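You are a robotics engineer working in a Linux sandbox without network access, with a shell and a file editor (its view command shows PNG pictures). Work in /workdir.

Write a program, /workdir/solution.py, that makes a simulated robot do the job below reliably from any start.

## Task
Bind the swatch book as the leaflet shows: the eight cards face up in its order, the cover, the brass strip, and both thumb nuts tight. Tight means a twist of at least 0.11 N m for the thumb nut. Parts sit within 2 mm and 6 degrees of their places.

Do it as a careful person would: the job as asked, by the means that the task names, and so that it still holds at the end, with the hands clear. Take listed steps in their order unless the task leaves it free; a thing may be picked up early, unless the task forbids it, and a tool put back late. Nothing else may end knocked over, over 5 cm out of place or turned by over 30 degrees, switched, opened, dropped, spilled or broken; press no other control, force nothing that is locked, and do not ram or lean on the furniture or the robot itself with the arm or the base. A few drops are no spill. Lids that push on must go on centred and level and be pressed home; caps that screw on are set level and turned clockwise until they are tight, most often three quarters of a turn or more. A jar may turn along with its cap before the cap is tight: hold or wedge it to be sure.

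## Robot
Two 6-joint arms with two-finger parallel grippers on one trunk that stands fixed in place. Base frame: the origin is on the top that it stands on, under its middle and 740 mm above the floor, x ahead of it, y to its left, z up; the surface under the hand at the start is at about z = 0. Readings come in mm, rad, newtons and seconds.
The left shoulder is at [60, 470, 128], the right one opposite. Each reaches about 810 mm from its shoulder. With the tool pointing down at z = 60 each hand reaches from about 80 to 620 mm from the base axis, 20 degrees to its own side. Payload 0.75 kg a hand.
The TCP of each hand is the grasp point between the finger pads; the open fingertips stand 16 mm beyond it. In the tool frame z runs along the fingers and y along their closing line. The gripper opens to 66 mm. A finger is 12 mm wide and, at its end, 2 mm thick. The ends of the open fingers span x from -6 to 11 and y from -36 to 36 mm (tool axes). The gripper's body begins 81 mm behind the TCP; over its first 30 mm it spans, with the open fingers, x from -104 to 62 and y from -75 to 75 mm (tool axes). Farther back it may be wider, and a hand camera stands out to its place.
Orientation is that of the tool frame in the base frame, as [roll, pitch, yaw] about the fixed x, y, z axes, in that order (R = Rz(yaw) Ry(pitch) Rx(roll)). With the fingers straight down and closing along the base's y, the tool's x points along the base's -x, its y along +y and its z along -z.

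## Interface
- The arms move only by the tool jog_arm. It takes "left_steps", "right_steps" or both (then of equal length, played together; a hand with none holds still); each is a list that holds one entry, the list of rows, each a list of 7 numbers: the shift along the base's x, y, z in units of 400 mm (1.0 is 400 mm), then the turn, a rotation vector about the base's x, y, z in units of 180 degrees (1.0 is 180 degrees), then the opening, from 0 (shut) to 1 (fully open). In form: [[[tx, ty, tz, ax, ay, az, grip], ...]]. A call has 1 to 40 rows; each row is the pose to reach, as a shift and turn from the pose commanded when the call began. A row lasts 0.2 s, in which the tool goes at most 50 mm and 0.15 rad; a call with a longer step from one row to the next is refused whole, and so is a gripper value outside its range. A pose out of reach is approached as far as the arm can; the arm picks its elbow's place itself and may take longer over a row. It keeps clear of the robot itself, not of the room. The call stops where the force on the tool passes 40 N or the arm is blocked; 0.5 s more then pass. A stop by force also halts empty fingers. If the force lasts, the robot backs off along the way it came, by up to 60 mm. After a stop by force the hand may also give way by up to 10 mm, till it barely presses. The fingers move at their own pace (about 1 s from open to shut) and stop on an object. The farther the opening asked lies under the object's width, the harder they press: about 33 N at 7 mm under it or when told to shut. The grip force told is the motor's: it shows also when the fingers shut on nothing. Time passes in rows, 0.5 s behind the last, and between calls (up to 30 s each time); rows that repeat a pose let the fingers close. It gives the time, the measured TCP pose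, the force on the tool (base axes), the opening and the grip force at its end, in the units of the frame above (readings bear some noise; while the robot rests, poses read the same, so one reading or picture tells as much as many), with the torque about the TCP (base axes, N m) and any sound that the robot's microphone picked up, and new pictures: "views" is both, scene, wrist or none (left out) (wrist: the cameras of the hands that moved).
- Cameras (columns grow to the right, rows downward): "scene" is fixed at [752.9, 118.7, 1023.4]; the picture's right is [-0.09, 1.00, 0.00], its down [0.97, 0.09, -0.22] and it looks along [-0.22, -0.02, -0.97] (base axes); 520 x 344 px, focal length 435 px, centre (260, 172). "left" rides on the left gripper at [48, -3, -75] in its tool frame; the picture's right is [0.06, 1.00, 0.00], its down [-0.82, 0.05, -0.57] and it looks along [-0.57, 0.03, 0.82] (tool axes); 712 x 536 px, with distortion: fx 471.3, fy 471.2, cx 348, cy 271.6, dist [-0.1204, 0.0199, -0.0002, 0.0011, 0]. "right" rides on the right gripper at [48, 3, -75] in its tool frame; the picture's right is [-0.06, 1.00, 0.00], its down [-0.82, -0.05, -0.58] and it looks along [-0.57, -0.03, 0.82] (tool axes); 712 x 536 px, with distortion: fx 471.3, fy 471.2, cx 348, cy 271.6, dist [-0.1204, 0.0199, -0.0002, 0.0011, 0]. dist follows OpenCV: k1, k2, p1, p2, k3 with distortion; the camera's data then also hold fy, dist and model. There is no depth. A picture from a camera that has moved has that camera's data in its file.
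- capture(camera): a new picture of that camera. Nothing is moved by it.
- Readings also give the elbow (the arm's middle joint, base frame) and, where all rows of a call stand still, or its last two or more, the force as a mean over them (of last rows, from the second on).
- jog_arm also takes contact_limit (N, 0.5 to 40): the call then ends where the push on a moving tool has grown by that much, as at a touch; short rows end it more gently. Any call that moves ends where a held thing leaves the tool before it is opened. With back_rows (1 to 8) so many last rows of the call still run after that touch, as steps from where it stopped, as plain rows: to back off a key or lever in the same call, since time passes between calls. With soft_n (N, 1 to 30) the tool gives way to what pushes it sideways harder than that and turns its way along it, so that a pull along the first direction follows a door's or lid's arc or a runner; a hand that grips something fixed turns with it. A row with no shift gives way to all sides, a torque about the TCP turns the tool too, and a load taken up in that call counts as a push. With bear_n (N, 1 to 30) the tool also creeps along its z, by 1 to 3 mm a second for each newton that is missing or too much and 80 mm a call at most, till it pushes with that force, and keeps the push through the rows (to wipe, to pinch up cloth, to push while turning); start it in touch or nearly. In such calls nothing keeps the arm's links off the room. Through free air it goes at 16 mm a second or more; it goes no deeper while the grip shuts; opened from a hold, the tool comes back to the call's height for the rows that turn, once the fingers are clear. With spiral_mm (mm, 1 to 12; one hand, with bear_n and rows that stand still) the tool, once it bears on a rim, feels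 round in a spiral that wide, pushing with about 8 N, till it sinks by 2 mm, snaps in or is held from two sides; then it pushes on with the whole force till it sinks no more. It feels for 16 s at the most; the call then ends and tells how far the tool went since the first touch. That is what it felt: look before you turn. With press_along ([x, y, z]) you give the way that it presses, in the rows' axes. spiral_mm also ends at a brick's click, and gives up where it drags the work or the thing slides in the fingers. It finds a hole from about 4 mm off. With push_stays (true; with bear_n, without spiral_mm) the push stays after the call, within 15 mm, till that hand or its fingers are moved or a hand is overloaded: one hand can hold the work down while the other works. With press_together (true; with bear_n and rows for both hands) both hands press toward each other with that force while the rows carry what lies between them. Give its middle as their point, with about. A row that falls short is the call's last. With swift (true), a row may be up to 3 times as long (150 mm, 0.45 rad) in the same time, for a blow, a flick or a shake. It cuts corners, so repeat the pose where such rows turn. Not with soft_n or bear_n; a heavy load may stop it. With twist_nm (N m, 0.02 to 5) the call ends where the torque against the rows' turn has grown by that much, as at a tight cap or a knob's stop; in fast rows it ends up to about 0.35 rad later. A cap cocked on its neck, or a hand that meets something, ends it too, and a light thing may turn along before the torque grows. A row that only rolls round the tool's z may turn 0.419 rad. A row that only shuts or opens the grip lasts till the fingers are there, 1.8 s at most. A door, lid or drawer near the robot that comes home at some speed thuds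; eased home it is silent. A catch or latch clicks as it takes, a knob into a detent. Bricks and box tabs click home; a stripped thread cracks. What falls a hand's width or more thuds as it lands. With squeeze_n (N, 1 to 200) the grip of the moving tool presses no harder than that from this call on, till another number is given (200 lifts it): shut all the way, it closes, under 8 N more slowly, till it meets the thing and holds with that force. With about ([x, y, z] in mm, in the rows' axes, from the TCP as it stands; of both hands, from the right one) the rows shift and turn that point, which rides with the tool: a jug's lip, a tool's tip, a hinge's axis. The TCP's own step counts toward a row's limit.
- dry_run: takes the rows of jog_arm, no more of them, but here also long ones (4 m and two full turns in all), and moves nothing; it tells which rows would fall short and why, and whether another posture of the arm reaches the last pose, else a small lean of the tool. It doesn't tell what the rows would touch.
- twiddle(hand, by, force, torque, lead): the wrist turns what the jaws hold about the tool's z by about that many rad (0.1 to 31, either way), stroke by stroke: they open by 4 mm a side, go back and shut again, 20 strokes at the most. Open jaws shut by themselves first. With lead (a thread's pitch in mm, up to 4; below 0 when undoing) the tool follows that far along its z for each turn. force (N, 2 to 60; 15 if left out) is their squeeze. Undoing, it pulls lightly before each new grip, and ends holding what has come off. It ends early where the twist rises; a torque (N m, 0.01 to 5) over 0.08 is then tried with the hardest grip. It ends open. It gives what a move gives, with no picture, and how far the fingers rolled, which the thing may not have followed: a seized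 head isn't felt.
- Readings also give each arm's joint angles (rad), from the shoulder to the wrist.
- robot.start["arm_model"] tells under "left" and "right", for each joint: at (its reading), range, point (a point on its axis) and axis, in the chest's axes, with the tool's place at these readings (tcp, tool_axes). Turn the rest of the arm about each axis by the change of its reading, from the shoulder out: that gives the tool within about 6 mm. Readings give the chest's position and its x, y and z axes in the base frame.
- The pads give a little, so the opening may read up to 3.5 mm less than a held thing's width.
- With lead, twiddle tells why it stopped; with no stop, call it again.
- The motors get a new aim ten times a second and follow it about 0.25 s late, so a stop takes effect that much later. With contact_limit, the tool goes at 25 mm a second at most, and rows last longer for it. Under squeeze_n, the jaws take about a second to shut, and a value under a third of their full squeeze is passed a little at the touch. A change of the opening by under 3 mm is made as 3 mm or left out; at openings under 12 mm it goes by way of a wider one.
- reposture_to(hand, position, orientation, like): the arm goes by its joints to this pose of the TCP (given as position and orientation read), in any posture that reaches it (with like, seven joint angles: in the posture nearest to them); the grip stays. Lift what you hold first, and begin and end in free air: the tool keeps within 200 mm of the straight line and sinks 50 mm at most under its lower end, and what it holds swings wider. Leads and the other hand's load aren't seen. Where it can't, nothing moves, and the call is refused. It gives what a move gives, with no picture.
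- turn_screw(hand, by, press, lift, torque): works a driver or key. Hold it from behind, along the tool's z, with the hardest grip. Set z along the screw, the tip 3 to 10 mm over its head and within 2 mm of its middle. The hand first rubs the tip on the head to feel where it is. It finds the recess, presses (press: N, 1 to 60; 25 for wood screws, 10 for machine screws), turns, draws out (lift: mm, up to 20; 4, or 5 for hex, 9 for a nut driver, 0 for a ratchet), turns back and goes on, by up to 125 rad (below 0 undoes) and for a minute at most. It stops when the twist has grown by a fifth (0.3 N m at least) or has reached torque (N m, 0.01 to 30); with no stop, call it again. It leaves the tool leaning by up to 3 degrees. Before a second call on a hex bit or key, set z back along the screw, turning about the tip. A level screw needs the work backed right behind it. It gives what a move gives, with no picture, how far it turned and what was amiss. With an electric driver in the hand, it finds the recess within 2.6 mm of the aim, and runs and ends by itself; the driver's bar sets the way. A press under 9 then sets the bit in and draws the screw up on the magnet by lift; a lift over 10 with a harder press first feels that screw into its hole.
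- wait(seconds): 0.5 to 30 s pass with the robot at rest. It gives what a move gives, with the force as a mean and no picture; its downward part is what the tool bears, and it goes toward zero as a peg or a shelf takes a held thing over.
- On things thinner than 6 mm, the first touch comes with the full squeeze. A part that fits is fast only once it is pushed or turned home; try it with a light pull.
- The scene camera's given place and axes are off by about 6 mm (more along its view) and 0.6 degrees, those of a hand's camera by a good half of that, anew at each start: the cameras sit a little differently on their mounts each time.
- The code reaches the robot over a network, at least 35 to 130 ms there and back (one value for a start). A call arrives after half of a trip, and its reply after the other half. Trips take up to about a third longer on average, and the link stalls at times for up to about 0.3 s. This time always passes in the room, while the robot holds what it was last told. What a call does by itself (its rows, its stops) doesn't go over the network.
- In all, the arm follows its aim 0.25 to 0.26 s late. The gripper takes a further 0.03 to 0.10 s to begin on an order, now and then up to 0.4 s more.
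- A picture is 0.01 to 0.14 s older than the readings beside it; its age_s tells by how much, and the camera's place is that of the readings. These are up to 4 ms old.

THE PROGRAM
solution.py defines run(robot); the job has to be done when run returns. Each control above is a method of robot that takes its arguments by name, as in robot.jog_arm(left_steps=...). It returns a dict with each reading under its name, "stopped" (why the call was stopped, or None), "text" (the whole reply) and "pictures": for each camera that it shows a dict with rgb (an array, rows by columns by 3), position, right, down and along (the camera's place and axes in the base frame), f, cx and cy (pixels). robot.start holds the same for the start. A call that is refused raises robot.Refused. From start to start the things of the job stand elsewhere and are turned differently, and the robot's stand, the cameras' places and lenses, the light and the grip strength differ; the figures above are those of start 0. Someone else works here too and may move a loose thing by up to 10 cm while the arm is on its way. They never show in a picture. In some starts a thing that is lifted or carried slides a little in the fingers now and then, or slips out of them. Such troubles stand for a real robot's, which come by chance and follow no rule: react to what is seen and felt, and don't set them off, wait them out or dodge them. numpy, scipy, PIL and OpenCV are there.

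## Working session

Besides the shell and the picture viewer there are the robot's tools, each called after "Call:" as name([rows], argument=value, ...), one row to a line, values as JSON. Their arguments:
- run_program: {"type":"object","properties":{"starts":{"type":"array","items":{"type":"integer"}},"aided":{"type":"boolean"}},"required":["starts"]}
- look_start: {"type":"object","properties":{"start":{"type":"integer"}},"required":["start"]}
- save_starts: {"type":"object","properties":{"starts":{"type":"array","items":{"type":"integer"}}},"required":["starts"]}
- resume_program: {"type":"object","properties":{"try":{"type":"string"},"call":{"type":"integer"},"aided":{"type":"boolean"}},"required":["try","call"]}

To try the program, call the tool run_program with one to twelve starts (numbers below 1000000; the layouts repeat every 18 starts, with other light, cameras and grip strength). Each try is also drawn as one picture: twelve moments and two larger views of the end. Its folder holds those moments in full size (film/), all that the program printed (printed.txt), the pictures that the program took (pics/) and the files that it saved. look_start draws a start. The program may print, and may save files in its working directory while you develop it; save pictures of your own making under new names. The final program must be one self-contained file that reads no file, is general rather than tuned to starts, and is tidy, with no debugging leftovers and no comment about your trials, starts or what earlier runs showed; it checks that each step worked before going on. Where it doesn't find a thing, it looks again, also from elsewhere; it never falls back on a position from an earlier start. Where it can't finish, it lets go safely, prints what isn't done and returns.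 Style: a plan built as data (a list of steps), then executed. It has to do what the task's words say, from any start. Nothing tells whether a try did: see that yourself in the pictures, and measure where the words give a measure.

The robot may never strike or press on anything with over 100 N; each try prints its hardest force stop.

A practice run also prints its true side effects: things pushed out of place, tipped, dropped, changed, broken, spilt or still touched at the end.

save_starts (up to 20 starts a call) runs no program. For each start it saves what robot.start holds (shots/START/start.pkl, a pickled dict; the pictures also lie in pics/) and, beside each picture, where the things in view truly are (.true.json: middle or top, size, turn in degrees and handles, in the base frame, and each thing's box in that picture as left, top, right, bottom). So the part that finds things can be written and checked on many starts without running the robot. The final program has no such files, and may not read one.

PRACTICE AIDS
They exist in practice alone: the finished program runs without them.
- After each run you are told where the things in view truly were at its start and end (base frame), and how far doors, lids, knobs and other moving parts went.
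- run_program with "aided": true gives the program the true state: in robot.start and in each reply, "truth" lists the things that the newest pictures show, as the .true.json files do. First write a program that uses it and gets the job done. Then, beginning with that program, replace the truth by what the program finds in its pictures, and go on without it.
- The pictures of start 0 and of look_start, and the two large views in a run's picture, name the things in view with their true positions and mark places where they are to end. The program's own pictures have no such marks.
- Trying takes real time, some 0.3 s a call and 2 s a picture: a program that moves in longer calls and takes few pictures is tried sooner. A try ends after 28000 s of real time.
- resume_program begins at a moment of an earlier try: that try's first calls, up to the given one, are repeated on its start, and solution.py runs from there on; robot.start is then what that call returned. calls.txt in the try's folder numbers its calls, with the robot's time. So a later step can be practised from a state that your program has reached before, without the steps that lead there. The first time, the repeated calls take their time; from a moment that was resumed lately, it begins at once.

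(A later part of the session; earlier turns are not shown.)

```bash
cd /workdir/dev; cat p4_*.py p5_*.py
```

```text
# ---------------------------------------------------------------------------
# Arms
# ---------------------------------------------------------------------------

JOINTS = [0, 1, 3, 4, 5, 6]
DOWN = turn("y", 180)


class Chain:
    """The kinematics of one arm, in the base frame."""

    def __init__(self, model, chest):
        self.home = np.array(model["at"], float)[JOINTS]
        self.limits = np.array(model["range"], float)[JOINTS]
        self.points = carry(chest, np.array(model["point"], float)[JOINTS])
        axes = np.array(model["axis"], float)[JOINTS] @ chest[:3, :3].T
        self.axes = axes / np.linalg.norm(axes, axis=1, keepdims=True)
        self.tool = chest @ framed(model["tool_axes"], model["tcp"])
        self.wrist = carry(inverse(self.tool), self.points[4])
        self.length = norm(self.points[2] - self.points[1]) + norm(self.points[4] - self.points[2])

    def links(self, joints):
        """The tool's pose, and each joint's axis and point."""
        pose, axes, points = np.eye(4), [], []
        spins = Rotation.from_rotvec(self.axes * (joints - self.home)[:, None]).as_matrix()
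        for axis, point, spin in zip(self.axes, self.points, spins):
            axes.append(pose[:3, :3] @ axis)
            points.append(carry(pose, point))
            pose = pose @ frame(spin, point - spin @ point)
        return pose @ self.tool, np.array(axes), np.array(points)

    def forward(self, joints):
        return self.links(joints)[0]

    def jacobian(self, joints):
        pose, axes, points = self.links(joints)
        return pose, np.vstack([axes.T, np.cross(axes, pose[:3, 3] - points).T])

    def rough(self, goal):
        """A posture with the elbow up and the hand down that faces the goal."""
        joints = np.array([0.0, 0.3, 1.0, 0.0, 1.7, 0.0])
        _, axes, points = self.links(joints)
        now, wanted = points[4] - points[1], carry(goal, (0, 0, -200)) - points[1]
        joints[0] = np.angle(complex(*wanted[:2]) / complex(*now[:2])) * np.sign(axes[0][2])
        pose, axes, _ = self.links(joints)
        joints[5] = np.angle(complex(*goal[:2, 1]) / complex(*pose[:2, 1])) * np.sign(axes[5][2])
        return joints

    def solve(self, goal, near):
        """Joint angles for a pose, starting from the given ones; None where it is out of reach."""
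        joints, scale = np.array(near, float), np.array([200.0] * 3 + [1.0] * 3)
        for _ in range(60):
            pose, jacobian = self.jacobian(joints)
            miss, jacobian = gap(pose, goal) * scale, jacobian * scale[:, None]
            if norm(miss) < 0.005:
                return joints
            step = np.linalg.solve(jacobian.T @ jacobian + np.eye(6) * min(norm(miss), 20.0) ** 2, jacobian.T @ miss)
            joints = np.clip(joints + step * min(1.0, 0.4 / max(norm(step), 1e-9)), *self.limits.T)
        return None


class Setback(Exception):
    """A step did not work; it may be tried again."""


class Arm:
    """One arm in the board's frame. It learns from its camera by how much its readings are off."""

    # Doubts about where the arm stands, about the zeros of its joints, and about where its fingers sit.
    PRIOR = np.concatenate([spread(1.0, 10), np.radians([2, 3, 3, 4, 4, 4]), spread(0.5, 1.0)])
    SLACK = np.array([4.5, 11.0, 6.0, 3.0, 2.0, 3.0]) * 1e-3

    def __init__(self, robot, hand):
        start = robot.start
        self.robot, self.hand, self.board = robot, hand, np.eye(4)
        chest = framed(start["chest axes"], start["chest position"])
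        self.chain = Chain(start["arm_model"][hand], chest)
        self.errors, self.covariance, self.sightings = np.zeros(18), np.diag(self.PRIOR ** 2), []
        self.opening, self.lag = FULL_OPENING, np.zeros(6)
        self.held, self.grip = None, None       # a part, and its pose in the hand
        self.note(start)
        self.aim = self.chain.forward(self.joints)      # the commanded pose; the hand hangs somewhat under it
        fingers = fit_edges(View(start["pictures"][hand]), finger_edges(self.width), inverse(MOUNTS[hand]), np.eye(4),
                            spread(0.35, 4), reach=60)
        self.mount = inverse(fingers.pose)

    def note(self, reply):
        spin = Rotation.from_euler("xyz", reply[f"{self.hand}_orientation"]).as_matrix()
        coarse = np.array(reply[f"{self.hand}_joint angles"], float)[JOINTS]
        fine = self.chain.solve(frame(spin, reply[f"{self.hand}_position"]), coarse)
        self.joints = fine if fine is not None and norm(fine - coarse) < 0.03 else coarse
        self.width = float(reply[f"{self.hand}_width"])
        return reply

    # Where the hand truly is

    def place_board(self, board):
        moved = inverse(board) @ self.board
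        if norm(untwist(moved) / spread(0.4, 1.5)) > 1:
            self.board = board
            self.sightings = [(joints, moved @ seen, noise) for joints, seen, noise in self.sightings]

    @property
    def stand(self):
        shoulder = shift(*self.chain.points[1])
        return inverse(self.board) @ shoulder @ twist(self.errors[:6]) @ inverse(shoulder)

    @property
    def pose(self):
        return self.pose_at(self.joints)

    def pose_at(self, joints):
        return self.stand @ self.chain.forward(joints + self.errors[6:12]) @ twist(self.errors[12:])

    def joints_for(self, pose, near=None):
        goal = inverse(self.stand) @ pose @ inverse(twist(self.errors[12:]))
        near = self.chain.rough(goal) if near is None else near + self.errors[6:12]
        joints = self.chain.solve(goal, near)
        return None if joints is None else joints - self.errors[6:12]

    @property
    def shoulder(self):
        return carry(self.stand, self.chain.points[1])

    def stretch(self, poses):
        """The share of its full length that the arm needs for these poses."""
        wrists = poses[..., :3, :3] @ self.chain.wrist + poses[..., :3, 3]
        return np.linalg.norm(wrists - self.shoulder, axis=-1) / self.chain.length

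    def link_balls(self, joints):
        """Balls that cover the arm. The upper arm runs to a corner behind the elbow."""
        _, axes, points = self.chain.links(joints + self.errors[6:12])
        corner = points[2] + 0.2 * np.cross(points[2] - points[1], axes[1])
        links = [np.linspace((*points[1], 20), (*corner, 20), 16), np.linspace((*points[2], 45), (*points[4], 45), 9)]
        return balls_at(self.stand, np.vstack(links))

    def slopes(self, joints):
        """How each of the errors moves the hand, in its own frame."""
        pose, jacobian = self.chain.jacobian(joints + self.errors[6:12])
        standing = np.eye(6)
        standing[3:, :3] = np.cross(np.eye(3), pose[:3, 3] - self.chain.points[1]).T
        return np.hstack([np.kron(np.eye(2), pose[:3, :3].T) @ np.hstack([standing, jacobian]), np.eye(6)])

    def doubt(self):
        slopes = self.slopes(self.joints)
        return np.sqrt(np.diag(slopes @ self.covariance @ slopes.T))

    def learn(self, pose=None, covariance=None):
        """Fits the errors to the sightings of the hand; those from postures like the present one count most."""
        if pose is not None:
            self.sightings.append((self.joints, pose, covariance))
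        nearest = sorted(((norm((joints - self.joints) * (1, 1, 1, 0.5, 0.5, 0.25)), joints, seen, noise)
                          for joints, seen, noise in self.sightings), key=lambda sighting: sighting[0])[:30]
        for _ in range(6):
            information, pull = np.diag(self.PRIOR ** -2), -self.errors / self.PRIOR ** 2
            for apart, joints, seen, noise in nearest:
                weight = inverse(noise + np.diag(spread(0.08 + 0.5 * apart, 0.2 + 3 * apart) ** 2))
                miss, slopes = untwist(inverse(self.pose_at(joints)) @ seen), self.slopes(joints)
                weight = weight / (1 + miss @ weight @ miss / 12)
                information, pull = information + slopes.T @ weight @ slopes, pull + slopes.T @ weight @ miss
            self.covariance = inverse(information)
            step = self.covariance @ pull
            self.errors = self.errors + step
            if norm(step / self.PRIOR) < 0.01:
                break

    def view(self):
        view = View(self.robot.capture(camera=self.hand)["pictures"][self.hand])
        view.blocked = finger_mask(view, self.mount, self.width)
        view.pose = self.pose @ self.mount
        return view

    # Motion

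    def jog(self, steps, **options):
        rows = [[*map(float, step[3:] / 400), *map(float, step[:3] / math.pi), self.opening / FULL_OPENING] for step in steps]
        reply = self.note(self.robot.jog_arm(**{f"{self.hand}_steps": [rows]}, **options))
        if reply["stopped"]:
            self.aim, self.lag = self.chain.forward(self.joints), np.zeros(6)
            raise Setback(f"the {self.hand} arm was stopped: {reply['stopped']}")
        self.aim = displaced(self.aim, steps[-1])
        return reply

    def settle(self):
        """Makes sure that the commanded pose is the one on record. For free air only."""
        self.note(self.robot.reposture_to(hand=self.hand, position=self.aim[:3, 3].tolist(),
                                          orientation=Rotation.from_matrix(self.aim[:3, :3]).as_euler("xyz").tolist(),
                                          like=np.insert(self.joints, 2, 0.0).tolist()))

    def roll(self, angle, correction, torque=0.3, pace=0.38):
        """Turns the last joint, clockwise as the hand looks. Tells whether it met that torque and stopped.

        The shaking frees the other joints of their friction, so they follow the correction of the pose closely.
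        """
        start, before = displaced(self.aim, np.kron(np.eye(2), self.stand[:3, :3].T) @ correction), self.pose
        angles = np.linspace(0, angle, 1 + math.ceil(abs(angle) / pace))
        self.lag = np.zeros(6)
        try:
            self.jog([gap(self.aim, start @ turn("z", math.degrees(angle))) for angle in angles], twist_nm=torque)
        except Setback as stop:
            if "torque" not in str(stop):
                raise
            self.jog([gap(self.aim, start @ turn("z", heading(inverse(before) @ self.pose)))])
            return True
        return False

    def follow(self, postures, pace):
        """Moves through the postures at about pace mm a row. A joint that turns round first takes up its slack."""
        lag, last = self.lag, self.joints
        aims = [last + lag]
        for joints in postures:
            lead = np.clip(3 * (joints - last) + lag, -self.SLACK, self.SLACK) - lag
            lead = np.where(lead * (joints - last) > 0, lead, 0.0)
            if norm(lead) > 3e-3:
                aims.append(last + lag + lead)
            lag = lag + lead
            span = np.abs(joints - last) @ (600, 600, 450, 250, 250, 250)
            aims += list(np.linspace(last, joints, 1 + max(1, math.ceil(span / pace)))[1:] + lag)
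            last = joints
        commanded = self.chain.solve(self.aim, aims[0])
        sag = np.zeros(6) if commanded is None else commanded - aims[0]
        poses = [self.chain.forward(aim + sag) for aim in aims]
        for first in range(0, len(poses) - 1, 16):
            self.jog([gap(poses[first], pose) for pose in poses[first + 1:first + 17]])
        self.lag = lag

    def line(self, goal, pace=6.0):
        """Moves the hand straight to a pose."""
        start, postures = self.pose, [self.joints]
        whole = gap(start, goal)
        count = max(1, math.ceil(norm(whole[3:]) / 25), math.ceil(norm(whole[:3]) / 0.2))
        for share in np.arange(1, count + 1) / count:
            postures.append(self.reach(displaced(start, whole * share), postures[-1]))
        self.follow(postures[1:], pace)

    def reach(self, pose, near=None):
        joints = self.joints_for(pose, near)
        if joints is None:
            raise Setback(f"the {self.hand} arm cannot reach that far")
        return joints

    def above(self, joints, rise):
        """A posture with the hand that much higher, drawn in so that the arm stretches no farther."""
        pose = self.pose_at(joints)
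        out = carry(pose, self.chain.wrist) - self.shoulder
        inward = out[:2] * max(0.0, rise * (out[2] + rise / 2)) / max(out[:2] @ out[:2], 400.0 ** 2)
        higher = self.joints_for(shift(*-inward, rise) @ pose, joints)
        return joints if higher is None else higher

    def carriage(self):
        """How the three big joints shift the wrist: as the readings count it, and truly."""
        ways = []
        for joints in (self.joints, self.joints + self.errors[6:12]):
            _, axes, points = self.chain.links(joints)
            ways.append(np.cross(axes[:3], points[4] - points[:3]).T)
        return ways[0], self.stand[:3, :3] @ ways[1]

    def nudge(self, by):
        """Shifts the hand a little without turning a big joint round, which its slack would swallow. Gives the shift ordered."""
        read, true = self.carriage()
        turns = np.linalg.solve(true, by)
        turns = np.where(turns * self.lag[:3] < 0, 0.0, turns)
        step, count = np.r_[0, 0, 0, read @ turns], math.ceil(norm(by) / 1.5 + 0.01)
        self.jog([step * (row + 1) / count for row in range(count)])
        return true @ turns

    def come_down(self, goal, within):
        """Comes to a pose from above and aslant, so that each big joint arrives from one side only."""
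        joints = self.reach(goal, self.joints)
        sinking = np.sign(self.reach(shift(z=-5) @ goal, joints) - joints)
        sinking[0] = 1.0 if joints[0] > self.joints[0] else -1.0
        _, axes, points = self.chain.links(joints + self.errors[6:12])
        ways = self.stand[:3, :3] @ np.cross(axes[:3], points[4] - points[:3]).T
        lead_in = -ways @ (sinking[:3] * (0.006, 0.010, 0.012))
        self.line(shift(*2.2 * lead_in) @ goal)
        self.line(shift(*lead_in) @ goal, 3.0)
        self.lag[:3] = sinking[:3] * self.SLACK[:3]
        for _ in range(7):
            miss = goal[:3, 3] - self.pose[:3, 3]
            if norm(miss * (1, 1, 0.4)) < within or miss[2] > 1.5:
                break
            self.nudge(0.6 * miss)

    def sink(self, goal, insist=14.0):
        """Lowers the hand to a pose in short steps that correct its course. Gives by how much it is held up.

        It gives up where its command lies that far under it, or sooner if the hand is almost there.
        """
        ordered = self.pose[2, 3]
        for _ in range(20):
            miss = goal[:3, 3] - self.pose[:3, 3]
            drop = min(-miss[2], 5.0, ordered - (goal[2, 3] - 4 if miss[2] > -3 else self.pose[2, 3] - insist))
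            if drop < 0.7:
                break
            ordered += self.nudge((0.6 * miss[0], 0.6 * miss[1], -drop))[2]
        return self.pose[2, 3] - goal[2, 3]

    def rise(self, by, straight=22.0):
        """Lifts the hand straight out from between things, and then on."""
        top = raised(self.pose, min(by, straight))
        if self.joints_for(top, self.joints) is not None:
            self.line(top)
            by -= straight
        if by > 0:
            self.follow([self.above(self.joints, by)], 15.0)

    def holds(self, part):
        return 0.8 * part.size[1] - 1 < self.width < part.size[1] + 2

    def set_opening(self, opening, **options):
        self.opening = float(opening)
        return self.jog([np.zeros(6)] * 3, **options)
```

```bash
cd /workdir/dev; cat p6_*.py p7_*.py
```

```text
# ---------------------------------------------------------------------------
# Finding things in the scene camera's picture
# ---------------------------------------------------------------------------

PALETTE = [MAT, WOOD, TABLE, WHITE, BROWN, *CARD_COLOURS.values()]
SURROUNDINGS = (260, 440)


def inside(points, xs, ys):
    return (points[..., 0] > xs[0]) & (points[..., 0] < xs[1]) & (points[..., 1] > ys[0]) & (points[..., 1] < ys[1])


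def yellowness(colours):
    return np.log(colours + 10) @ (0.5, 0.5, -1.0)


def best_place(points, maps, masks_of, angles):
    """Slides and turns masks over maps of these points. Gives the best product of the maps' scores, and its pose."""
    step, best = points[1, 0, 0] - points[0, 0, 0], (-np.inf, None)
    for angle in angles:
        scores = 1.0
        for image, masks in zip(maps, masks_of(turn("z", -angle), step)):
            kernel = sum(weight * mask / mask.sum() for weight, mask in masks)
            scores = scores * cv2.filter2D(image.astype(np.float32), -1, kernel, borderType=cv2.BORDER_CONSTANT).clip(0)
        top = np.unravel_index(np.argmax(scores), scores.shape)
        if scores[top] > best[0]:
            best = float(scores[top]), shift(*points[top]) @ turn("z", angle)
    return best


def find_board(view):
    """The board's pose in the base frame, or None. Leaves the camera's pose in the board's frame."""
    def masks_of(back, step):
        local = carry(back, grid(440, 440, step))
        mat = within(local, MAT_HALF)
        return [[(1.0, mat), (-0.5, within(local, np.add(MAT_HALF, (20, 90))) & ~mat)]]

    points = grid(450, 750, 6, MAT_Z) + (450, 0, 0)
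    colours = np.log(view.colours(view.pixels(points)) + 10)
    _, place = best_place(points, [ramp(colours[..., 1] - colours[..., 0], -0.05, 0.2)], masks_of, range(-45, 46, 3))
    edges, boxes = board_model()
    edges = edges[edges.kind != LINE] + plate("back").edges.at(JIG)
    guesses = [inverse(view.pose) @ place @ shift(z=-MAT_Z) @ turn("z", flip) for flip in (0, 180)]
    fit = max((fit_edges(view, edges, guess, guess, spread((0.5, 0.5, 2), (8, 8, 10)), boxes, 16) for guess in guesses),
              key=lambda fit: fit.found)
    if fit.share < 0.4:
        return None
    board, view.pose = view.pose @ fit.pose, inverse(fit.pose)
    return shift(*board[:2, 3]) @ turn("z", heading(board))


def light_on_mat(view):
    """How much brighter than usual the picture shows the mat, colour by colour."""
    pixels = view.pixels(grid(*MAT_HALF, 8, MAT_Z))
    colours = view.colours(pixels)[view.shows(pixels)]
    logs = np.log(colours + 10) - np.log(np.add(MAT, 10))
    like = (np.ptp(logs, axis=1) < 0.2) & (np.abs(logs.mean(1)) < 0.55)
    return np.median(colours[like], 0) / MAT if like.sum() > 8 else np.ones(3)


def likeness(colours, light):
    """For each colour of the palette, how much these colours look like it rather than like the others."""
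    seen = np.log(colours[..., None, :] / light + 10)
    known = np.log(np.minimum(PALETTE, 255 / light) + 10)
    lighter = seen.mean(-1) - known.mean(-1)
    seen, known = seen - seen.mean(-1, keepdims=True), known - known.mean(-1, keepdims=True)
    strength = np.clip(np.sum(seen * known, -1) / (np.sum(known ** 2, -1) + 1e-6), 0.75, 1.3)
    odds = np.exp(-np.sum((seen - strength[..., None] * known) ** 2, -1) / 0.008 - lighter ** 2 / 0.08)
    return dict(zip(PALETTE, np.moveaxis(odds / (odds.sum(-1, keepdims=True) + 1e-7), -1, 0)))


def find_plate(view, part):
    """The pose of a plate that lies face up, supposing it as high as on its rests, or None."""
    half = np.array(part.size) / 2

    def masks_of(back, step):
        local = carry(back, grid(84, 84, step))
        face, ring = within(local, half), within(local, half, 9) & ~within(local, half)
        if part.name == "strip":
            return [[(1.0, face), (-1.0, ring)]]
        label = inside(local, *TITLE) if part.name == "cover" else inside(local, *LABEL) & ~inside(local, *SWATCH)
        return [[(1.0, face & ~label), (-0.3, ring)], [(1.0, label), (-0.5, face & ~label), (-0.5, ring)]]

    def maps(points):
        pixels = view.pixels(points)
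        colours, free = view.colours(pixels), view.shows(pixels, 0)
        if part.name == "strip":
            return [ramp(yellowness(colours / light), 0.45, 0.75) * free]
        paleness = ramp((colours / light).min(-1), min(part.colour), min(WHITE))
        return [likeness(colours, light)[part.colour] * free, ramp(paleness, 0.15, 0.7)]

    light, z = light_on_mat(view), REST_Z + part.size[2]
    points = grid(*SURROUNDINGS, 5, z)
    _, place = best_place(points, maps(points), masks_of, range(0, 360, 10))
    points = grid(90, 90, 2) + place[:3, 3]
    score, place = best_place(points, maps(points), masks_of, heading(place) + np.arange(-8, 9, 2))
    return place if score > 0.15 else None


def find_nuts(view):
    """Places of small brass things, supposing them on the mat, the likeliest first."""
    step = 1.5
    points = grid(*SURROUNDINGS, step, MAT_Z + 9)
    pixels = view.pixels(points)
    colours = np.where(view.shows(pixels, 0)[..., None], view.colours(pixels) / light_on_mat(view), BROWN)
    yellow = cv2.GaussianBlur(yellowness(colours), (0, 0), 4 / step)
    around = [np.roll(yellow, np.rint(19 / step * np.array([math.cos(angle), math.sin(angle)])).astype(int), (0, 1))
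              for angle in np.arange(12) * math.pi / 6]
    scores = (yellow - np.percentile(around, 80, axis=0)) * (yellow > yellowness(np.array(WOOD)))
    scores[~within(points, SURROUNDINGS, -20)] = 0
    places = []
    while scores.max() > 0.15 and len(places) < 6:
        top = points[np.unravel_index(np.argmax(scores), scores.shape)]
        places.append(shift(*top))
        scores[np.linalg.norm(points - top, axis=-1) < 18] = 0
    return places


def shows_colour(view, part, pose, screens):
    """Whether the picture has a part's colour at this pose. On a plate the band with the holes counts."""
    if part.is_nut:
        pixels = view.project(carry(inverse(view.pose) @ pose, NUT_MIDDLE[:3, 3]) + grid(6, 6, 2))
        return np.percentile(yellowness(view.colours(pixels) / light_on_mat(view)), 60) > 0.62
    band = carry(pose @ shift(y=16), grid(60, 6, 3).reshape(-1, 3))
    pixels = view.pixels(band)
    seen = view.shows(pixels) & ~behind_boxes(band + (0, 0, 5), view.pose[:3, 3], screens)
    if part.name == "strip" or seen.sum() < 10:
        return True
    odds = likeness(np.median(view.colours(pixels)[seen], 0), light_on_mat(view))
    return odds[part.colour] >= 0.01 * max(odds[colour] for colour in (BROWN, *CARD_COLOURS.values()))


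def find_leaflet(view):
    """The pose of the middle of the leaflet's lower edge, with y along that edge and x down the sheet, or None."""
    across, up, side = np.arange(-200, 201, 20.0), np.arange(-120, -10, 10.0), LEAFLET_SIZE[1] / 2
    paper = [(-8, y, 0) for y in across] + [(x, way * (side - 5), 0) for x in up for way in (-1, 1)]
    beside = [(8, y, 0) for y in across] + [(x, way * (side + 8), 0) for x in up for way in (-1, 1)]
    colours = np.log(view.rgb + 10)
    cool = colours[..., 2] - colours[..., 0]
    cool = ramp(cool, *np.percentile(cool, (15, 85))).astype(np.float32)
    offsets, best = grid(90, 300, 4).reshape(-1, 1, 3) + (-220, 0, 0), (0.2, None)
    for yaw in range(-15, 16, 3):
        slope = turn("z", yaw) @ turn("y", LEAFLET_SLOPE)
        pixels = view.pixels(carry(slope, paper + beside) + offsets).astype(np.float32)
        seen = cv2.remap(cool, pixels[..., 0], pixels[..., 1], cv2.INTER_LINEAR, borderMode=cv2.BORDER_REPLICATE)
        scores = np.mean(seen[:, :len(paper)] - seen[:, len(paper):], 1)
        if scores.max() > best[0]:
            best = scores.max(), shift(*offsets[np.argmax(scores), 0]) @ slope
    return best[1]


def block_out(view, boxes):
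    """Marks the parts of the picture that boxes take up, with a small margin."""
    signs = np.array(list(itertools.product((-1, 1), repeat=3)))
    for pose, half in boxes:
        corners = carry(inverse(view.pose) @ pose, signs * np.add(half, (3.5, 3.5, 0)))
        if corners[:, 2].min() > 20:
            cv2.fillConvexPoly(view.blocked, cv2.convexHull(view.project(corners).astype(np.int32)), 1)


# ---------------------------------------------------------------------------
# The bench: what is known of the work place, and moving about in it
# ---------------------------------------------------------------------------

LOOKOUTS = [(-70, 200, 200), (-30, 150, 130), (0, 230, 170), (-60, 120, 220), (-60, 20, 190), (30, 90, 150), (-110, 300, 190)]
LEANING, STANDING = 12.0, 32.0      # degrees from which a plate counts as such


def opening_for(part):
    return min(FULL_OPENING, part.size[1] + 14)


class Bench:
    def __init__(self, robot):
        self.robot = robot
        self.edges, self.fixtures = board_model()
        self.back, self.plates = plate("back"), {name: plate(name) for name in LEAFLET_ORDER}
        self.nuts = [thumb_nut("first thumb nut"), thumb_nut("second thumb nut")]
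        self.parts = [self.back, *self.plates.values(), *self.nuts]
        self.back.pose, self.back.seat, self.leaflet = JIG, np.eye(4), []
        self.arms = [Arm(robot, hand) for hand in ("left", "right")]
        self.place_board(View(robot.start["pictures"]["scene"]))

    @property
    def stack_height(self):
        return sum(part.size[2] for part in self.plates.values() if part.seat is not None)

    @property
    def posts(self):
        return [(self.back.pose @ shift(x, HOLE_Y, POST_HEIGHT / 2), (2.5, 2.5, POST_HEIGHT / 2)) for x in (-HOLE_X, HOLE_X)]

    def lying(self, but=None):
        away = [but] + [arm.held for arm in self.arms]
        return [part for part in self.parts if part.pose is not None and part not in away]

    def ground(self, but=None):
        """The boxes on which a part may lie flat."""
        table, board = (shift(z=-50), (1000, 1000, 50)), (shift(z=MAT_Z / 2), (*BOARD_HALF, MAT_Z / 2))
        return [table, board] + self.fixtures + [part.box() for part in self.lying(but)]

    def obstacles(self, but=None):
        return self.ground(but) + self.posts + self.leaflet

    def screens(self, arm, but=None):
        """The boxes that may hide things from a hand's camera."""
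        held = [arm.held.box(arm.pose @ arm.grip)] if arm.held not in (None, but) else []
        return self.fixtures + held + [part.box() for part in self.lying(but)]

    def holes(self, part, pose):
        """For a part at this pose: how far each of its holes is beside a post, and how high it is over the back."""
        holes = [(0, 0)] if part.is_nut else [(x, 0 if part.name == "strip" else HOLE_Y) for x in (-HOLE_X, HOLE_X)]
        holes = carry(inverse(self.back.pose) @ pose, [(x, y, -part.size[2]) for x, y in holes])
        return np.hypot(np.abs(holes[:, 0]) - HOLE_X, holes[:, 1] - HOLE_Y), holes[:, 2]

    def threaded(self, part, pose):
        """For each hole of a part at this pose, whether a post goes through it."""
        beside, height = self.holes(part, pose)
        return (beside < np.where(height < POST_HEIGHT - 5, 4.0, 1.7)) & (height < POST_HEIGHT - 1)

    # Finding

    def place_board(self, view):
        """Takes the places of the board and the leaflet from a scene picture. Tells whether it shows the board."""
        board = find_board(view)
        if board is not None:
            foot = find_leaflet(view)
            if foot is not None:
                self.leaflet = [(foot @ shift(-LEAFLET_SIZE[0] / 2, 0, -2), (*np.divide(LEAFLET_SIZE, 2), 6))]
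            for arm in self.arms:
                arm.place_board(board)
        return board is not None

    def lay(self, view, part, place):
        """Notes a part as lying where the camera's line of sight through a place meets what is there."""
        eye, boxes = view.pose[:3, 3], self.ground(part) + self.posts
        ray, under_top = (place[:3, 3] - eye) / (place[2, 3] - eye[2]), 4 * part.is_nut
        sight = eye + np.outer(np.arange(70.0, 0, -2) - eye[2], ray)
        level = sight[np.argmax(sight[:, 2] <= heights(sight, boxes) + part.size[2] - under_top), 2]
        for _ in range(3):
            part.pose = part.resting(frame(place[:3, :3], eye + ray * (level - eye[2])), boxes)
            level = part.pose[2, 3] - under_top

    def spot(self, view, wanted):
        """Looks for loose parts anywhere in a picture. Only the part whose turn it is may have fallen on the book."""
        loose, book = [part for part in self.parts if part.seat is None], [part for part in self.parts if part.seat is not None]
        block_out(view, self.leaflet + [part.box() for part in book if part.colour == BRASS])
        for part in (part for part in loose if not part.is_nut):
            place = find_plate(view, part) if part in wanted else None
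            if place is not None:
                self.lay(view, part, place)
            block_out(view, [other.box() for other in book + [part] if other.pose is not None] + self.posts)
        places, missing = find_nuts(view), []
        for nut in (part for part in loose if part.is_nut):
            others = [place for place in places if nut.pose is None or norm((place - nut.pose)[:2, 3]) > 15]
            if len(others) == len(places) and nut in wanted:
                missing.append(nut)
            places = others
        for nut, place in zip(missing, places):
            self.lay(view, nut, place)

    def survey(self):
        """Finds all loose parts with the scene camera."""
        for arm in self.arms:
            self.park(arm)
        view = View(self.robot.capture(camera="scene")["pictures"]["scene"])
        if not self.place_board(view):
            raise Setback("the scene camera does not show the board")
        self.spot(view, self.parts)

    def lookouts(self, arm):
        """Pictures of the board by a hand's camera, from one place after another."""
        side = np.sign(arm.shoulder[1])
        for x, y, z in LOOKOUTS:
            pose = shift(x, side * y, z) @ turn("z", -side * 30) @ DOWN
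            if arm.joints_for(pose) is not None:
                self.travel(arm, pose)
                yield self.look(arm)

    def get_bearings(self, arm):
        if not any(len(arm.sightings) >= 3 for _ in self.lookouts(arm)):
            raise Setback(f"the {arm.hand} camera does not make out the board")

    def clues(self, part):
        """Pauses whenever it has a place for a part: where it was, then by the scene camera, then by those of the hands."""
        if part.pose is not None:
            yield
        part.pose = None
        self.survey()
        if part.pose is not None:
            yield
        for view in itertools.chain(*map(self.lookouts, self.arms)):
            part.pose = None
            self.spot(view, [part])
            if part.pose is not None:
                yield

    # Looking closely

    def register(self, arm, view, edges, least, reach, slack=0.0):
        """Learns from these edges in a hand's picture where that hand truly is. Tells whether they were there."""
        tool = inverse(arm.mount)
        fit = fit_edges(view, edges, inverse(view.pose), tool, np.hypot(1.3 * arm.doubt(), least), self.screens(arm), reach)
        if fit.share < 0.4 or fit.found < 10:
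            return False
        arm.learn(inverse(fit.pose) @ tool, fit.covariance + np.diag(spread(0.3 * slack, slack) ** 2))
        view.pose = arm.pose @ arm.mount
        return True

    def look(self, arm):
        """A picture of a hand's camera, placed by the board in it; if need be by the loose parts first."""
        arm.learn()
        view = arm.view()
        if max(arm.doubt()[:3]) > 0.025 or not self.register(arm, view, self.edges, spread(0.4, 1.2), 24):
            landmarks = sum((part.edges.at(part.pose) for part in self.lying()), self.edges)
            if self.register(arm, view, landmarks, spread(1.5, 5), 80, slack=2.0):
                self.register(arm, view, self.edges, spread(0.2, 0.6), 12)
        return view

    def match(self, arm, view, part, guess, sigma, reach, edges=None):
        """Fits a part to the picture near a guess. The fit's pose is on the board."""
        seen, screens = inverse(view.pose) @ guess, self.screens(arm, part)
        boxes = [(inverse(guess) @ pose, half) for pose, half in screens]
        fit = fit_edges(view, part.edges if edges is None else edges, seen, seen, sigma, boxes, reach)
        fit.pose = twist(untwist(view.pose @ fit.pose))
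        if part is not arm.held and not shows_colour(view, part, fit.pose, screens):
            fit.share, fit.merit = 0.0, -math.inf
        return fit

    def ways_to_lie(self, part):
        """Guesses at a lying part's pose, each with its spread; first the pose on record."""
        if part.is_nut:
            yield part.pose, spread(0.5, (4, 4, 0.15)) if toppled(part.pose) < 6 else spread((4, 4, 0.1), 2)
            middle = (part.pose @ NUT_MIDDLE)[:3, 3]
            levels = heights(grid(12, 12, 6).reshape(-1, 3) + middle, self.ground(part))
            for (by, count), level in itertools.product(((0, 1), (21, 6), (43, 10), (90, 12), (180, 1)), {min(levels), max(levels)}):
                for toward in np.arange(count) * 360 / count:
                    yield part.tipped((*middle[:2], level), toward, by), spread((8, 8, 0.1), 4.5) if by else spread(0.5, (6, 6, 3))
        else:
            yield part.pose, spread((1.5, 1.5, 2.5), (4, 4, 1.5))
            starts = part.pose, part.resting(part.pose, self.ground(part))
            for (roll, pitch, rise), start in itertools.product(
                    ((0, 0, 0), (20, 0, 5), (-20, 0, 5), (0, 14, 10), (0, -14, 10), (0, 0, 18), (38, 0, 12), (-38, 0, 12)), starts):
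                yield raised(start, rise) @ turn("x", roll) @ turn("y", pitch), spread((8, 6, 6), (7, 7, 7))

    def locate(self, arm, part):
        """Looks where a lying part is exactly. Tells whether it is about where it was seen."""
        view, fits = self.look(arm), []
        for guess, sigma in self.ways_to_lie(part):
            for reach in (80 if fits else 50, 8):
                edges = nut_outline((inverse(guess) @ view.pose)[:3, 3]) if part.is_nut else None
                fit = self.match(arm, view, part, guess, sigma, reach, edges)
                guess = fit.pose
                if not fits:
                    break
            fit.merit += 3 * (not fits or toppled(fit.pose) < 3)
            if part.is_nut:
                afloat = least_gap(as_balls(carry(fit.pose, part.underside())), self.ground(part) + self.posts)
                fit.merit -= max(0.0, abs(afloat) - 3)
            fits.append(fit)
            if fit.good and fit.share > 0.88 and (len(fits) == 1 or not part.is_nut):
                break
        best = max(fits, key=lambda fit: fit.merit)
        if best.good and part.is_nut:
            tipping = Rotation.align_vectors([best.pose[:3, 2]], [part.pose[:3, 2]])[0].as_matrix()
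            part.pose = frame(tipping @ part.pose[:3, :3], best.pose[:3, 3])
        elif best.good:
            part.pose = best.pose
        return best.good

    def check_grip(self, arm):
        """Looks how the part sits in the fingers, unless its face is turned away."""
        view, part = self.look(arm), arm.held
        if toppled(inverse(arm.grip) @ arm.mount @ DOWN) > 60 and part.is_nut:
            return
        near = spread(1, (2, 2, 0.3)) if part.is_nut else spread((3, 5, 2), 2)
        for sigma, reach in ((near, 40), (spread((4, 15, 3), (8, 2, 5)), 100), (spread((15, 15, 3), (8, 2, 8)), 100)):
            fit = self.match(arm, view, part, arm.pose @ arm.grip, sigma, reach)
            if fit.good:
                arm.grip = inverse(arm.pose) @ fit.pose
                return
        raise Setback(f"the {part.name} is not in the fingers as it should be")

    def sight_nut(self, arm, nut):
        """Looks where a nut on its post is at the height on record; on brass only its hole shows well. Gives the eye."""
        view = self.look(arm)
        seen = inverse(view.pose) @ nut.pose
        fit = fit_edges(view, nut_hole(STEP), seen, seen, spread(0.05, (2.5, 2.5, 0.05)), reach=36)
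        if fit.found < 7:
            raise Setback(f"the {nut.name} is not on its post")
        nut.pose = frame(self.back.pose[:3, :3], (view.pose @ fit.pose)[:3, 3])
        return view.pose[:3, 3]

    def locate_posts(self, view, above):
        """The back has some play in its jig."""
        seen = inverse(view.pose) @ self.back.pose
        edges = post_edges(inverse(seen)[:3, 3], above)
        fit = fit_edges(view, edges, seen, seen, spread((0.01, 0.01, 0.4), (0.6, 0.6, 0.01)), reach=12)
        if fit.share > 0.5:
            self.back.pose = twist(untwist(view.pose @ fit.pose))

    # Moving

    def room(self, arm, joints, balls, obstacles):
        return least_gap(np.vstack([balls_at(arm.pose_at(joints), balls), arm.link_balls(joints)]), obstacles)

    def travel(self, arm, goal):
        """Takes a hand to a pose, by a way that is high enough to clear everything."""
        for other in self.arms:
            if other is not arm:
                self.park(other)
        self.swing(arm, arm.reach(goal))

    def swing(self, arm, end):
        balls, obstacles = hand_balls(arm.width), self.obstacles()
        if arm.held:
            balls = np.vstack([balls, as_balls(carry(arm.grip, arm.held.underside()), 4)])
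        wanted = min(14.0, *(self.room(arm, joints, balls, obstacles) - 1 for joints in (arm.joints, end)))
        best = (-np.inf, None)
        for first, last in sorted(itertools.product((0, 30, 60, 110), repeat=2), key=sum):
            way = [arm.joints, arm.above(arm.joints, first), arm.above(end, last), end]
            room = min(self.room(arm, joints, balls, obstacles) for start, stop in zip(way, way[1:])
                       for joints in np.linspace(start, stop, 2 + int(norm(stop - start) / 0.06)))
            best = max(best, (room, way), key=lambda entry: entry[0])
            if room > wanted:
                break
        arm.follow(best[1][1:], 34.0)

    def hover(self, part, pose, height):
        """A pose of the hand raised by a height, or by more till its fingers have room to be off course."""
        obstacles, balls = self.obstacles(part), finger_balls(0, opening_for(part))
        while height < 50 and least_gap(balls_at(raised(pose, height), balls), obstacles) < 6:
            height += 4
        return raised(pose, height)

    def lift(self, arm):
        """Lifts the held part away from what it leans on, and off the posts if it is on them or beside them."""
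        part, pose = arm.held, arm.pose @ arm.grip
        if not part.is_nut and tilt(pose) > LEANING and not self.threaded(part, pose).any():
            arm.line(shift(*10 * pose[:3, 2]) @ arm.pose)
        near = covered(np.array([post[:3, 3] for post, _ in self.posts]), [part.box(pose)], 12).any()
        rise = max(22.0, near * (self.back.pose[2, 3] + POST_HEIGHT + 8 - carry(pose, part.underside())[:, 2].min()))
        arm.rise(rise, rise)

    def park(self, arm):
        """Puts a hand straight ahead of its shoulder, out of the other's way and out of the scene camera's sight of the board."""
        pose = shift(*arm.shoulder + (330, 0, 50)) @ DOWN
        if norm((arm.pose - pose)[:3, 3]) > 50:
            self.swing(arm, arm.reach(pose))
            arm.settle()
```

```bash
cd /workdir/dev; cat p8_*.py
```

```text
# ---------------------------------------------------------------------------
# Choosing the hand, the grip and, where one grip cannot do it, a place to rest a part on the way
# ---------------------------------------------------------------------------

TO_SEAT, RELAY, PUSH, PRESS = range(4)


@dataclass
class Leg:
    """One move of a part."""
    cost: float
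    arm: Arm
    grasp: np.ndarray       # the hand's pose in the part's frame
    to: np.ndarray          # the part's pose at the end
    kind: int = TO_SEAT


RELAY_COST = 4.0
NUT_RELEASES = [(0, 0.0), (18, 1.5), (43, 6.0), (90, 18.0)]     # tilts at which a nut may be set down, with their costs
STROKE, CLEAR_OF_NUT = 3.0, 36.0


def plate_grasps(part, leans=range(-35, 36, 5), offsets=(0, 12, 24, 42)):
    """Grips across a plate, with their costs. The fingertips reach below it, or stand on what it lies on."""
    heavy = 1.0 if part.name in CARD_COLOURS else 2.0
    offsets = sorted({side * offset for offset in offsets for side in (-1, 1)})
    for flip, lean, offset, (dip, cost) in itertools.product((0, 180), leans, offsets, ((4.0, 0.0), (0.0, 3.0))):
        hand = turn("z", flip) @ DOWN @ turn("y", lean)
        tips = carry(hand, TIP_CORNERS)
        depth = part.size[2] + dip * (1 + abs(lean) / 100) + tips[:, 2].min()
        yield cost * (1 + abs(lean) / 10) + heavy * (offset / 30) ** 2, shift(offset - tips[:, 0].mean(), 0, -depth) @ hand


def makeshift_grasps(part):
    """Grips for a plate that is hemmed in or leans: nearer its end, off centre, or more upright than it is."""
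    low = -np.sign(part.pose[2, 1])
    edge = shift(0, low * part.size[1] / 2, -part.size[2])
    rolls = [roll for roll in (0, 15, 30) if roll < tilt(part.pose) + 6]
    for (cost, grasp), aside, roll in itertools.product(plate_grasps(part, range(-30, 31, 15), (0, 20, 42, 54)), (0, -3.5, 3.5), rolls):
        narrower = low * part.size[1] / 2 * (1 - math.cos(math.radians(roll)))
        yield cost + 2 + abs(aside) / 2 + roll / 10, edge @ turn("x", low * roll) @ inverse(edge) @ shift(y=aside + narrower) @ grasp


def nut_grasps(leans):
    """Grips across a nut's head, with their costs. Without a lean the hand's axis is the nut's."""
    for yaw, lean, (depth, cost) in itertools.product(range(0, 360, 15), leans, ((5.2, 0.0), (2.5, 3.0))):
        hand = turn("z", yaw) @ DOWN @ turn("y", lean)
        yield cost + min((lean / 60) ** 2, 2), NUT_MIDDLE @ hand @ shift(-min(abs(lean) / 20, 2.6), 0, depth - TIP_CORNERS[0, 2])


def touches(part, point, crosswise=False):
    """Poses of the shut hand, in a part's frame, that have its tip at a point of the board: best along the part, or across."""
    for yaw, lean in itertools.product(range(0, 360, 30), range(-30, 31, 15)):
        hand = turn("z", heading(part.pose) + 90 * crosswise + yaw) @ DOWN @ turn("y", lean)
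        tips = carry(hand, TIP_CORNERS)
        place = shift(*np.subtract(point, (*tips[:, :2].mean(0), tips[:, 2].min())))
        yield 4 * abs(math.sin(math.radians(yaw))), inverse(part.pose) @ place @ hand


def strain(arm, poses, rise):
    """What speaks against poses of the hand: a lean, a slanting view, an arm near its full stretch."""
    stretch = arm.stretch(raised(poses, rise))
    lean, slant = (np.degrees(np.arccos(np.clip(-each[..., 2, 2], -1, 1))) for each in (poses, poses @ arm.mount))
    cost = (lean / 25) ** 2 + (np.maximum(slant - 36, 0) / 20) ** 2 + 3 * ramp(stretch, 0.94, 0.982) ** 2
    return np.where((stretch > 0.982) | (lean > 53), np.inf, cost)


def crowding(arm, pose, balls, obstacles, give):
    """What speaks against a pose of the hand for lack of room, if it may be held up by so much."""
    room = least_gap(balls_at(raised(pose, give), balls), obstacles)
    joints = arm.joints_for(pose) if room > 0.3 else None
    if joints is None or abs(joints[5]) > 2.9:
        return math.inf
    elbow_room = least_gap(arm.link_balls(joints), obstacles)
    return (max(3.3 - room, 0.0) / 1.5) ** 2 + (max(20 - elbow_room, 0.0) / 7) ** 2 + (joints[5] / 4) ** 2


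def best_leg(bench, part, start, ends, grasps, kind=TO_SEAT, rise=35.0, limit=40.0):
    """The cheapest way to take a part from a pose to any of the ends with one grip, or None.

    Ends and grips come with their costs; poses of the hand that have failed cost more.
    """
    obstacles = bench.obstacles(part)
    balls = hand_balls(part.size[1], opening_for(part)) if kind in (TO_SEAT, RELAY) else hand_balls(0)
    give = {TO_SEAT: 9.0, RELAY: 9.0 if part.is_nut else 30.0}.get(kind, 3.3)
    (costs, grasps), (extras, ends) = (map(np.array, zip(*entries)) for entries in (grasps, ends))
    for missed in part.missed:
        costs = costs + 8 * np.exp(-np.sum(((start @ grasps - missed) * (2, 2, 2, 0.05)) ** 2, (1, 2)))
    totals = np.array([costs + strain(arm, start @ grasps, 45) + extras[:, None] + strain(arm, ends[:, None] @ grasps, rise)
                       for arm in bench.arms])
    best, at_start = None, {}
    for side, end, grasp in zip(*np.unravel_index(np.argsort(totals, axis=None), totals.shape)):
        arm, cost = bench.arms[side], totals[side, end, grasp]
        if cost >= limit:
            break
        if (side, grasp) not in at_start:
            at_start[side, grasp] = crowding(arm, start @ grasps[grasp], balls, obstacles, 3.3)
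        cost += at_start[side, grasp]
        if cost < limit:
            cost += crowding(arm, ends[end] @ grasps[grasp], balls, obstacles, give)
        if cost < limit:
            best, limit = Leg(cost, arm, grasps[grasp], ends[end], kind), cost
    return best


def free_places(bench, part):
    """Where a part can be put down for a while, each place with its poses and their costs, the best pose first."""
    others = [other.box() for other in bench.lying(part)]
    if not part.is_nut:
        return [[(0.0, rest @ shift(z=part.size[2]) @ turn("z", yaw))] for rest in CARD_RESTS for yaw in (0, 180)
                if not covered(carry(rest, grid(66, 33, 11)), others, 4).any()]
    points, spots = grid(100, 140, 10, MAT_Z).reshape(-1, 3), []
    for point in sorted(points[~covered(points, bench.fixtures + others, 28)], key=lambda point: norm(point[:2] - JIG[:2, 3])):
        if len(spots) < 3 and all(norm(point - spot) > 70 for spot in spots):
            spots.append(point)
    over = toppled(part.pose)
    spins = range(0, 360, 45) if over > 165 else [math.degrees(math.atan2(part.pose[2, 1], -part.pose[2, 0])) * (over > 6)]
    releases = [(by, cost) for by, cost in NUT_RELEASES if over - 105 < by < over + 10]
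    return [[(cost, part.tipped(spot, toward, by) @ turn("z", spin)) for by, cost in releases
             for toward in range(0, 360, 30) for spin in spins] for spot in spots]


def best_carry(bench, part, seat):
    """The next carry that brings a part to its seat on the back, or None. One that leans is first laid level."""
    turns = range(0, 360, 15) if part.is_nut else (0, 180) if part.name == "strip" else (0,)
    seats = [(0.0, bench.back.pose @ seat @ turn("z", yaw)) for yaw in turns]
    final = list(nut_grasps([0]) if part.is_nut else plate_grasps(part))
    rise = POST_HEIGHT + part.size[2] + 24 - seat[2, 3]
    leaning = toppled(part.pose) > (6 if part.is_nut else LEANING)
    direct = None if leaning else best_leg(bench, part, part.pose, seats, final, TO_SEAT, rise)
    limit, relays = direct.cost if direct else 70.0, []
    for ends in free_places(bench, part):
        onward = best_leg(bench, part, ends[0][1], seats, final, TO_SEAT, rise, limit - RELAY_COST)
        rest = RELAY_COST + (onward.cost if onward else 2 * RELAY_COST if leaning and part.is_nut else 50.0)
        relays += [(cost + rest, end) for cost, end in ends if cost + rest < limit]
    if not relays:
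        return direct
    reach = 50 + 10 * round(toppled(part.pose) / 10)
    grasps = list(nut_grasps(range(-reach, reach + 1, 10))) if part.is_nut else final + list(makeshift_grasps(part))
    return best_leg(bench, part, part.pose, relays, grasps, RELAY, limit=limit) or direct


def best_push(bench, part, seat):
    """The way to push a plate along itself, with the shut fingers, to where there is room for a grip, or None."""
    boxes, start, best = bench.ground(part) + bench.posts, part.pose, None
    underside = as_balls(carry(start, part.underside(4.0)))
    sunk = min(least_gap(underside, boxes), 0.0)
    for end, swerve, length in itertools.product((-1, 1), (0, -15, 15), (30, 50)):
        way = turn("z", heading(start) + swerve + 90 * (1 + end))
        steps = [shift(*carry(way, (distance, 0, 0))) for distance in np.linspace(0, length, 10)]
        tip = carry(start, (end * (part.size[0] / 2 + 10), 0, 0))
        lane = np.vstack([carry(step, tip + grid(6, 6, 3).reshape(-1, 3)) for step in steps])
        dip = min(12.0, tip[2] - heights(lane, boxes).max() - 2.5)
        if dip > 1.5 and min(least_gap(balls_at(step, underside), boxes) for step in steps) > sunk - 2:
            part.pose = steps[-2] @ start
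            onward, part.pose = best_carry(bench, part, seat), start
            cost = (onward.cost if onward else 70.0) + abs(swerve) / 5 + length / 30
            grasps = list(touches(part, tip - (0, 0, dip), crosswise=True))
            best = best_leg(bench, part, start, [(cost, steps[-1] @ start)], grasps, PUSH, limit=best.cost if best else 100.0) or best
    return best


def best_press(bench, part, seat):
    """The way to press a plate that hangs on the posts down to its seat, or None."""
    top = POST_HEIGHT + 4
    tip = carry(bench.back.pose, (0, HOLE_Y + 2, top))
    return best_leg(bench, part, part.pose, [(0.0, raised(part.pose, seat[2, 3] - top))], list(touches(part, tip)), PRESS)


def best_flatten(bench, part, seat):
    """The way to make a plate that stands against the posts slide down flat, by a push on its face, or None."""
    up, width = np.sign(part.pose[2, 1]), part.size[1]
    tip, foot = carry(part.pose, [(0, up * 0.15 * width, 0), (0, -up * width / 2, -part.size[2])])
    away = (foot - tip)[:2] / norm((foot - tip)[:2])
    end = shift(*0.38 * width * away, foot[2] + part.size[2] + 2 - tip[2]) @ part.pose
    grasps = [(cost, grasp) for cost, grasp in touches(part, tip + (0, 0, 3)) if tilt(grasp) < tilt(part.pose) + 8]
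    return best_leg(bench, part, part.pose, [(0.0, raised(end, -3))], grasps, PUSH)


def best_dislodge(bench, part, seat):
    """The way to free a plate whose holes have caught on the posts' tips, by a short push on its end, or None."""
    legs = [best_leg(bench, part, part.pose, [(0.0, part.pose @ shift(-20 * end))],
                     list(touches(part, carry(raised(part.pose, -4), (end * (part.size[0] / 2 + 10), 0, 0)), crosswise=True)), PUSH)
            for end in (-1, 1)]
    return min(filter(None, legs), key=lambda leg: leg.cost, default=None)


def ways_to_move(bench, part):
    """What to try with a part as it lies, in this order. Gripping a plate that hangs or stands would turn it over."""
    if part.is_nut:
        return [best_carry]
    (beside, height), misses = bench.holes(part, part.pose), len(part.missed)
    if misses < 6 and bench.threaded(part, part.pose).all():
        return [best_press]
    if misses < 6 and np.any((beside < 4.5) & (np.abs(height - POST_HEIGHT) < 5)):
        return [best_dislodge, best_carry]
    if misses < 6 and tilt(part.pose) > STANDING and not bench.threaded(part, part.pose).any():
        return [best_flatten, best_carry]
    return [best_push, best_carry] if misses % 4 == 3 else [best_carry, best_push]


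def next_leg(bench, part, seat):
    return next(filter(None, (way(bench, part, seat) for way in ways_to_move(bench, part))), None)


def watcher(bench, part, pose):
    """A hand whose camera looks at this pose of a part from near by."""
    for arm in bench.arms:
        if norm((arm.pose - pose)[:3, 3]) < 100:
            return arm
    leg = best_leg(bench, part, raised(pose, 60), [(0.0, raised(pose, 60))], list(plate_grasps(bench.back)), rise=0)
    if leg is None:
        raise Setback(f"no hand can get a look at the {part.name}")
    bench.travel(leg.arm, leg.to @ leg.grasp)
    return leg.arm


def round_nut(bench, nut, yaw):
    """The hand's pose for turning a nut that is on its post."""
    return frame(bench.back.pose[:3, :3], nut.pose[:3, 3]) @ shift(z=8) @ turn("z", yaw) @ DOWN


def best_stroke(bench, nut):
    """The hand that has most room to turn a nut on its post, and the yaw from which its strokes start."""
    obstacles, balls, options = bench.obstacles(nut), hand_balls(CLEAR_OF_NUT), []
    for arm, yaw in itertools.product(bench.arms, range(0, 360, 20)):
        poses = [round_nut(bench, nut, yaw - angle) for angle in np.linspace(0, math.degrees(STROKE), 9)]
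        postures = [arm.joints_for(pose) for pose in poses] if arm.stretch(poses[0]) < 0.98 else [None]
        if all(joints is not None for joints in postures):
            rolls = np.array(postures)[:, 5]
            if np.ptp(rolls) < STROKE + 0.2 and np.abs(rolls).max() < 2.85:
                room = min(bench.room(arm, joints, balls[balls[:, 2] < -30], obstacles) for joints in postures)
                options.append((float(strain(arm, poses[0], 30)) + max(0.0, 15 - room) / 3 + abs(rolls.mean()) / 10, arm, yaw))
    if not options:
        raise Setback(f"no hand can turn the {nut.name}")
    return min(options, key=lambda option: option[0])[1:]
```

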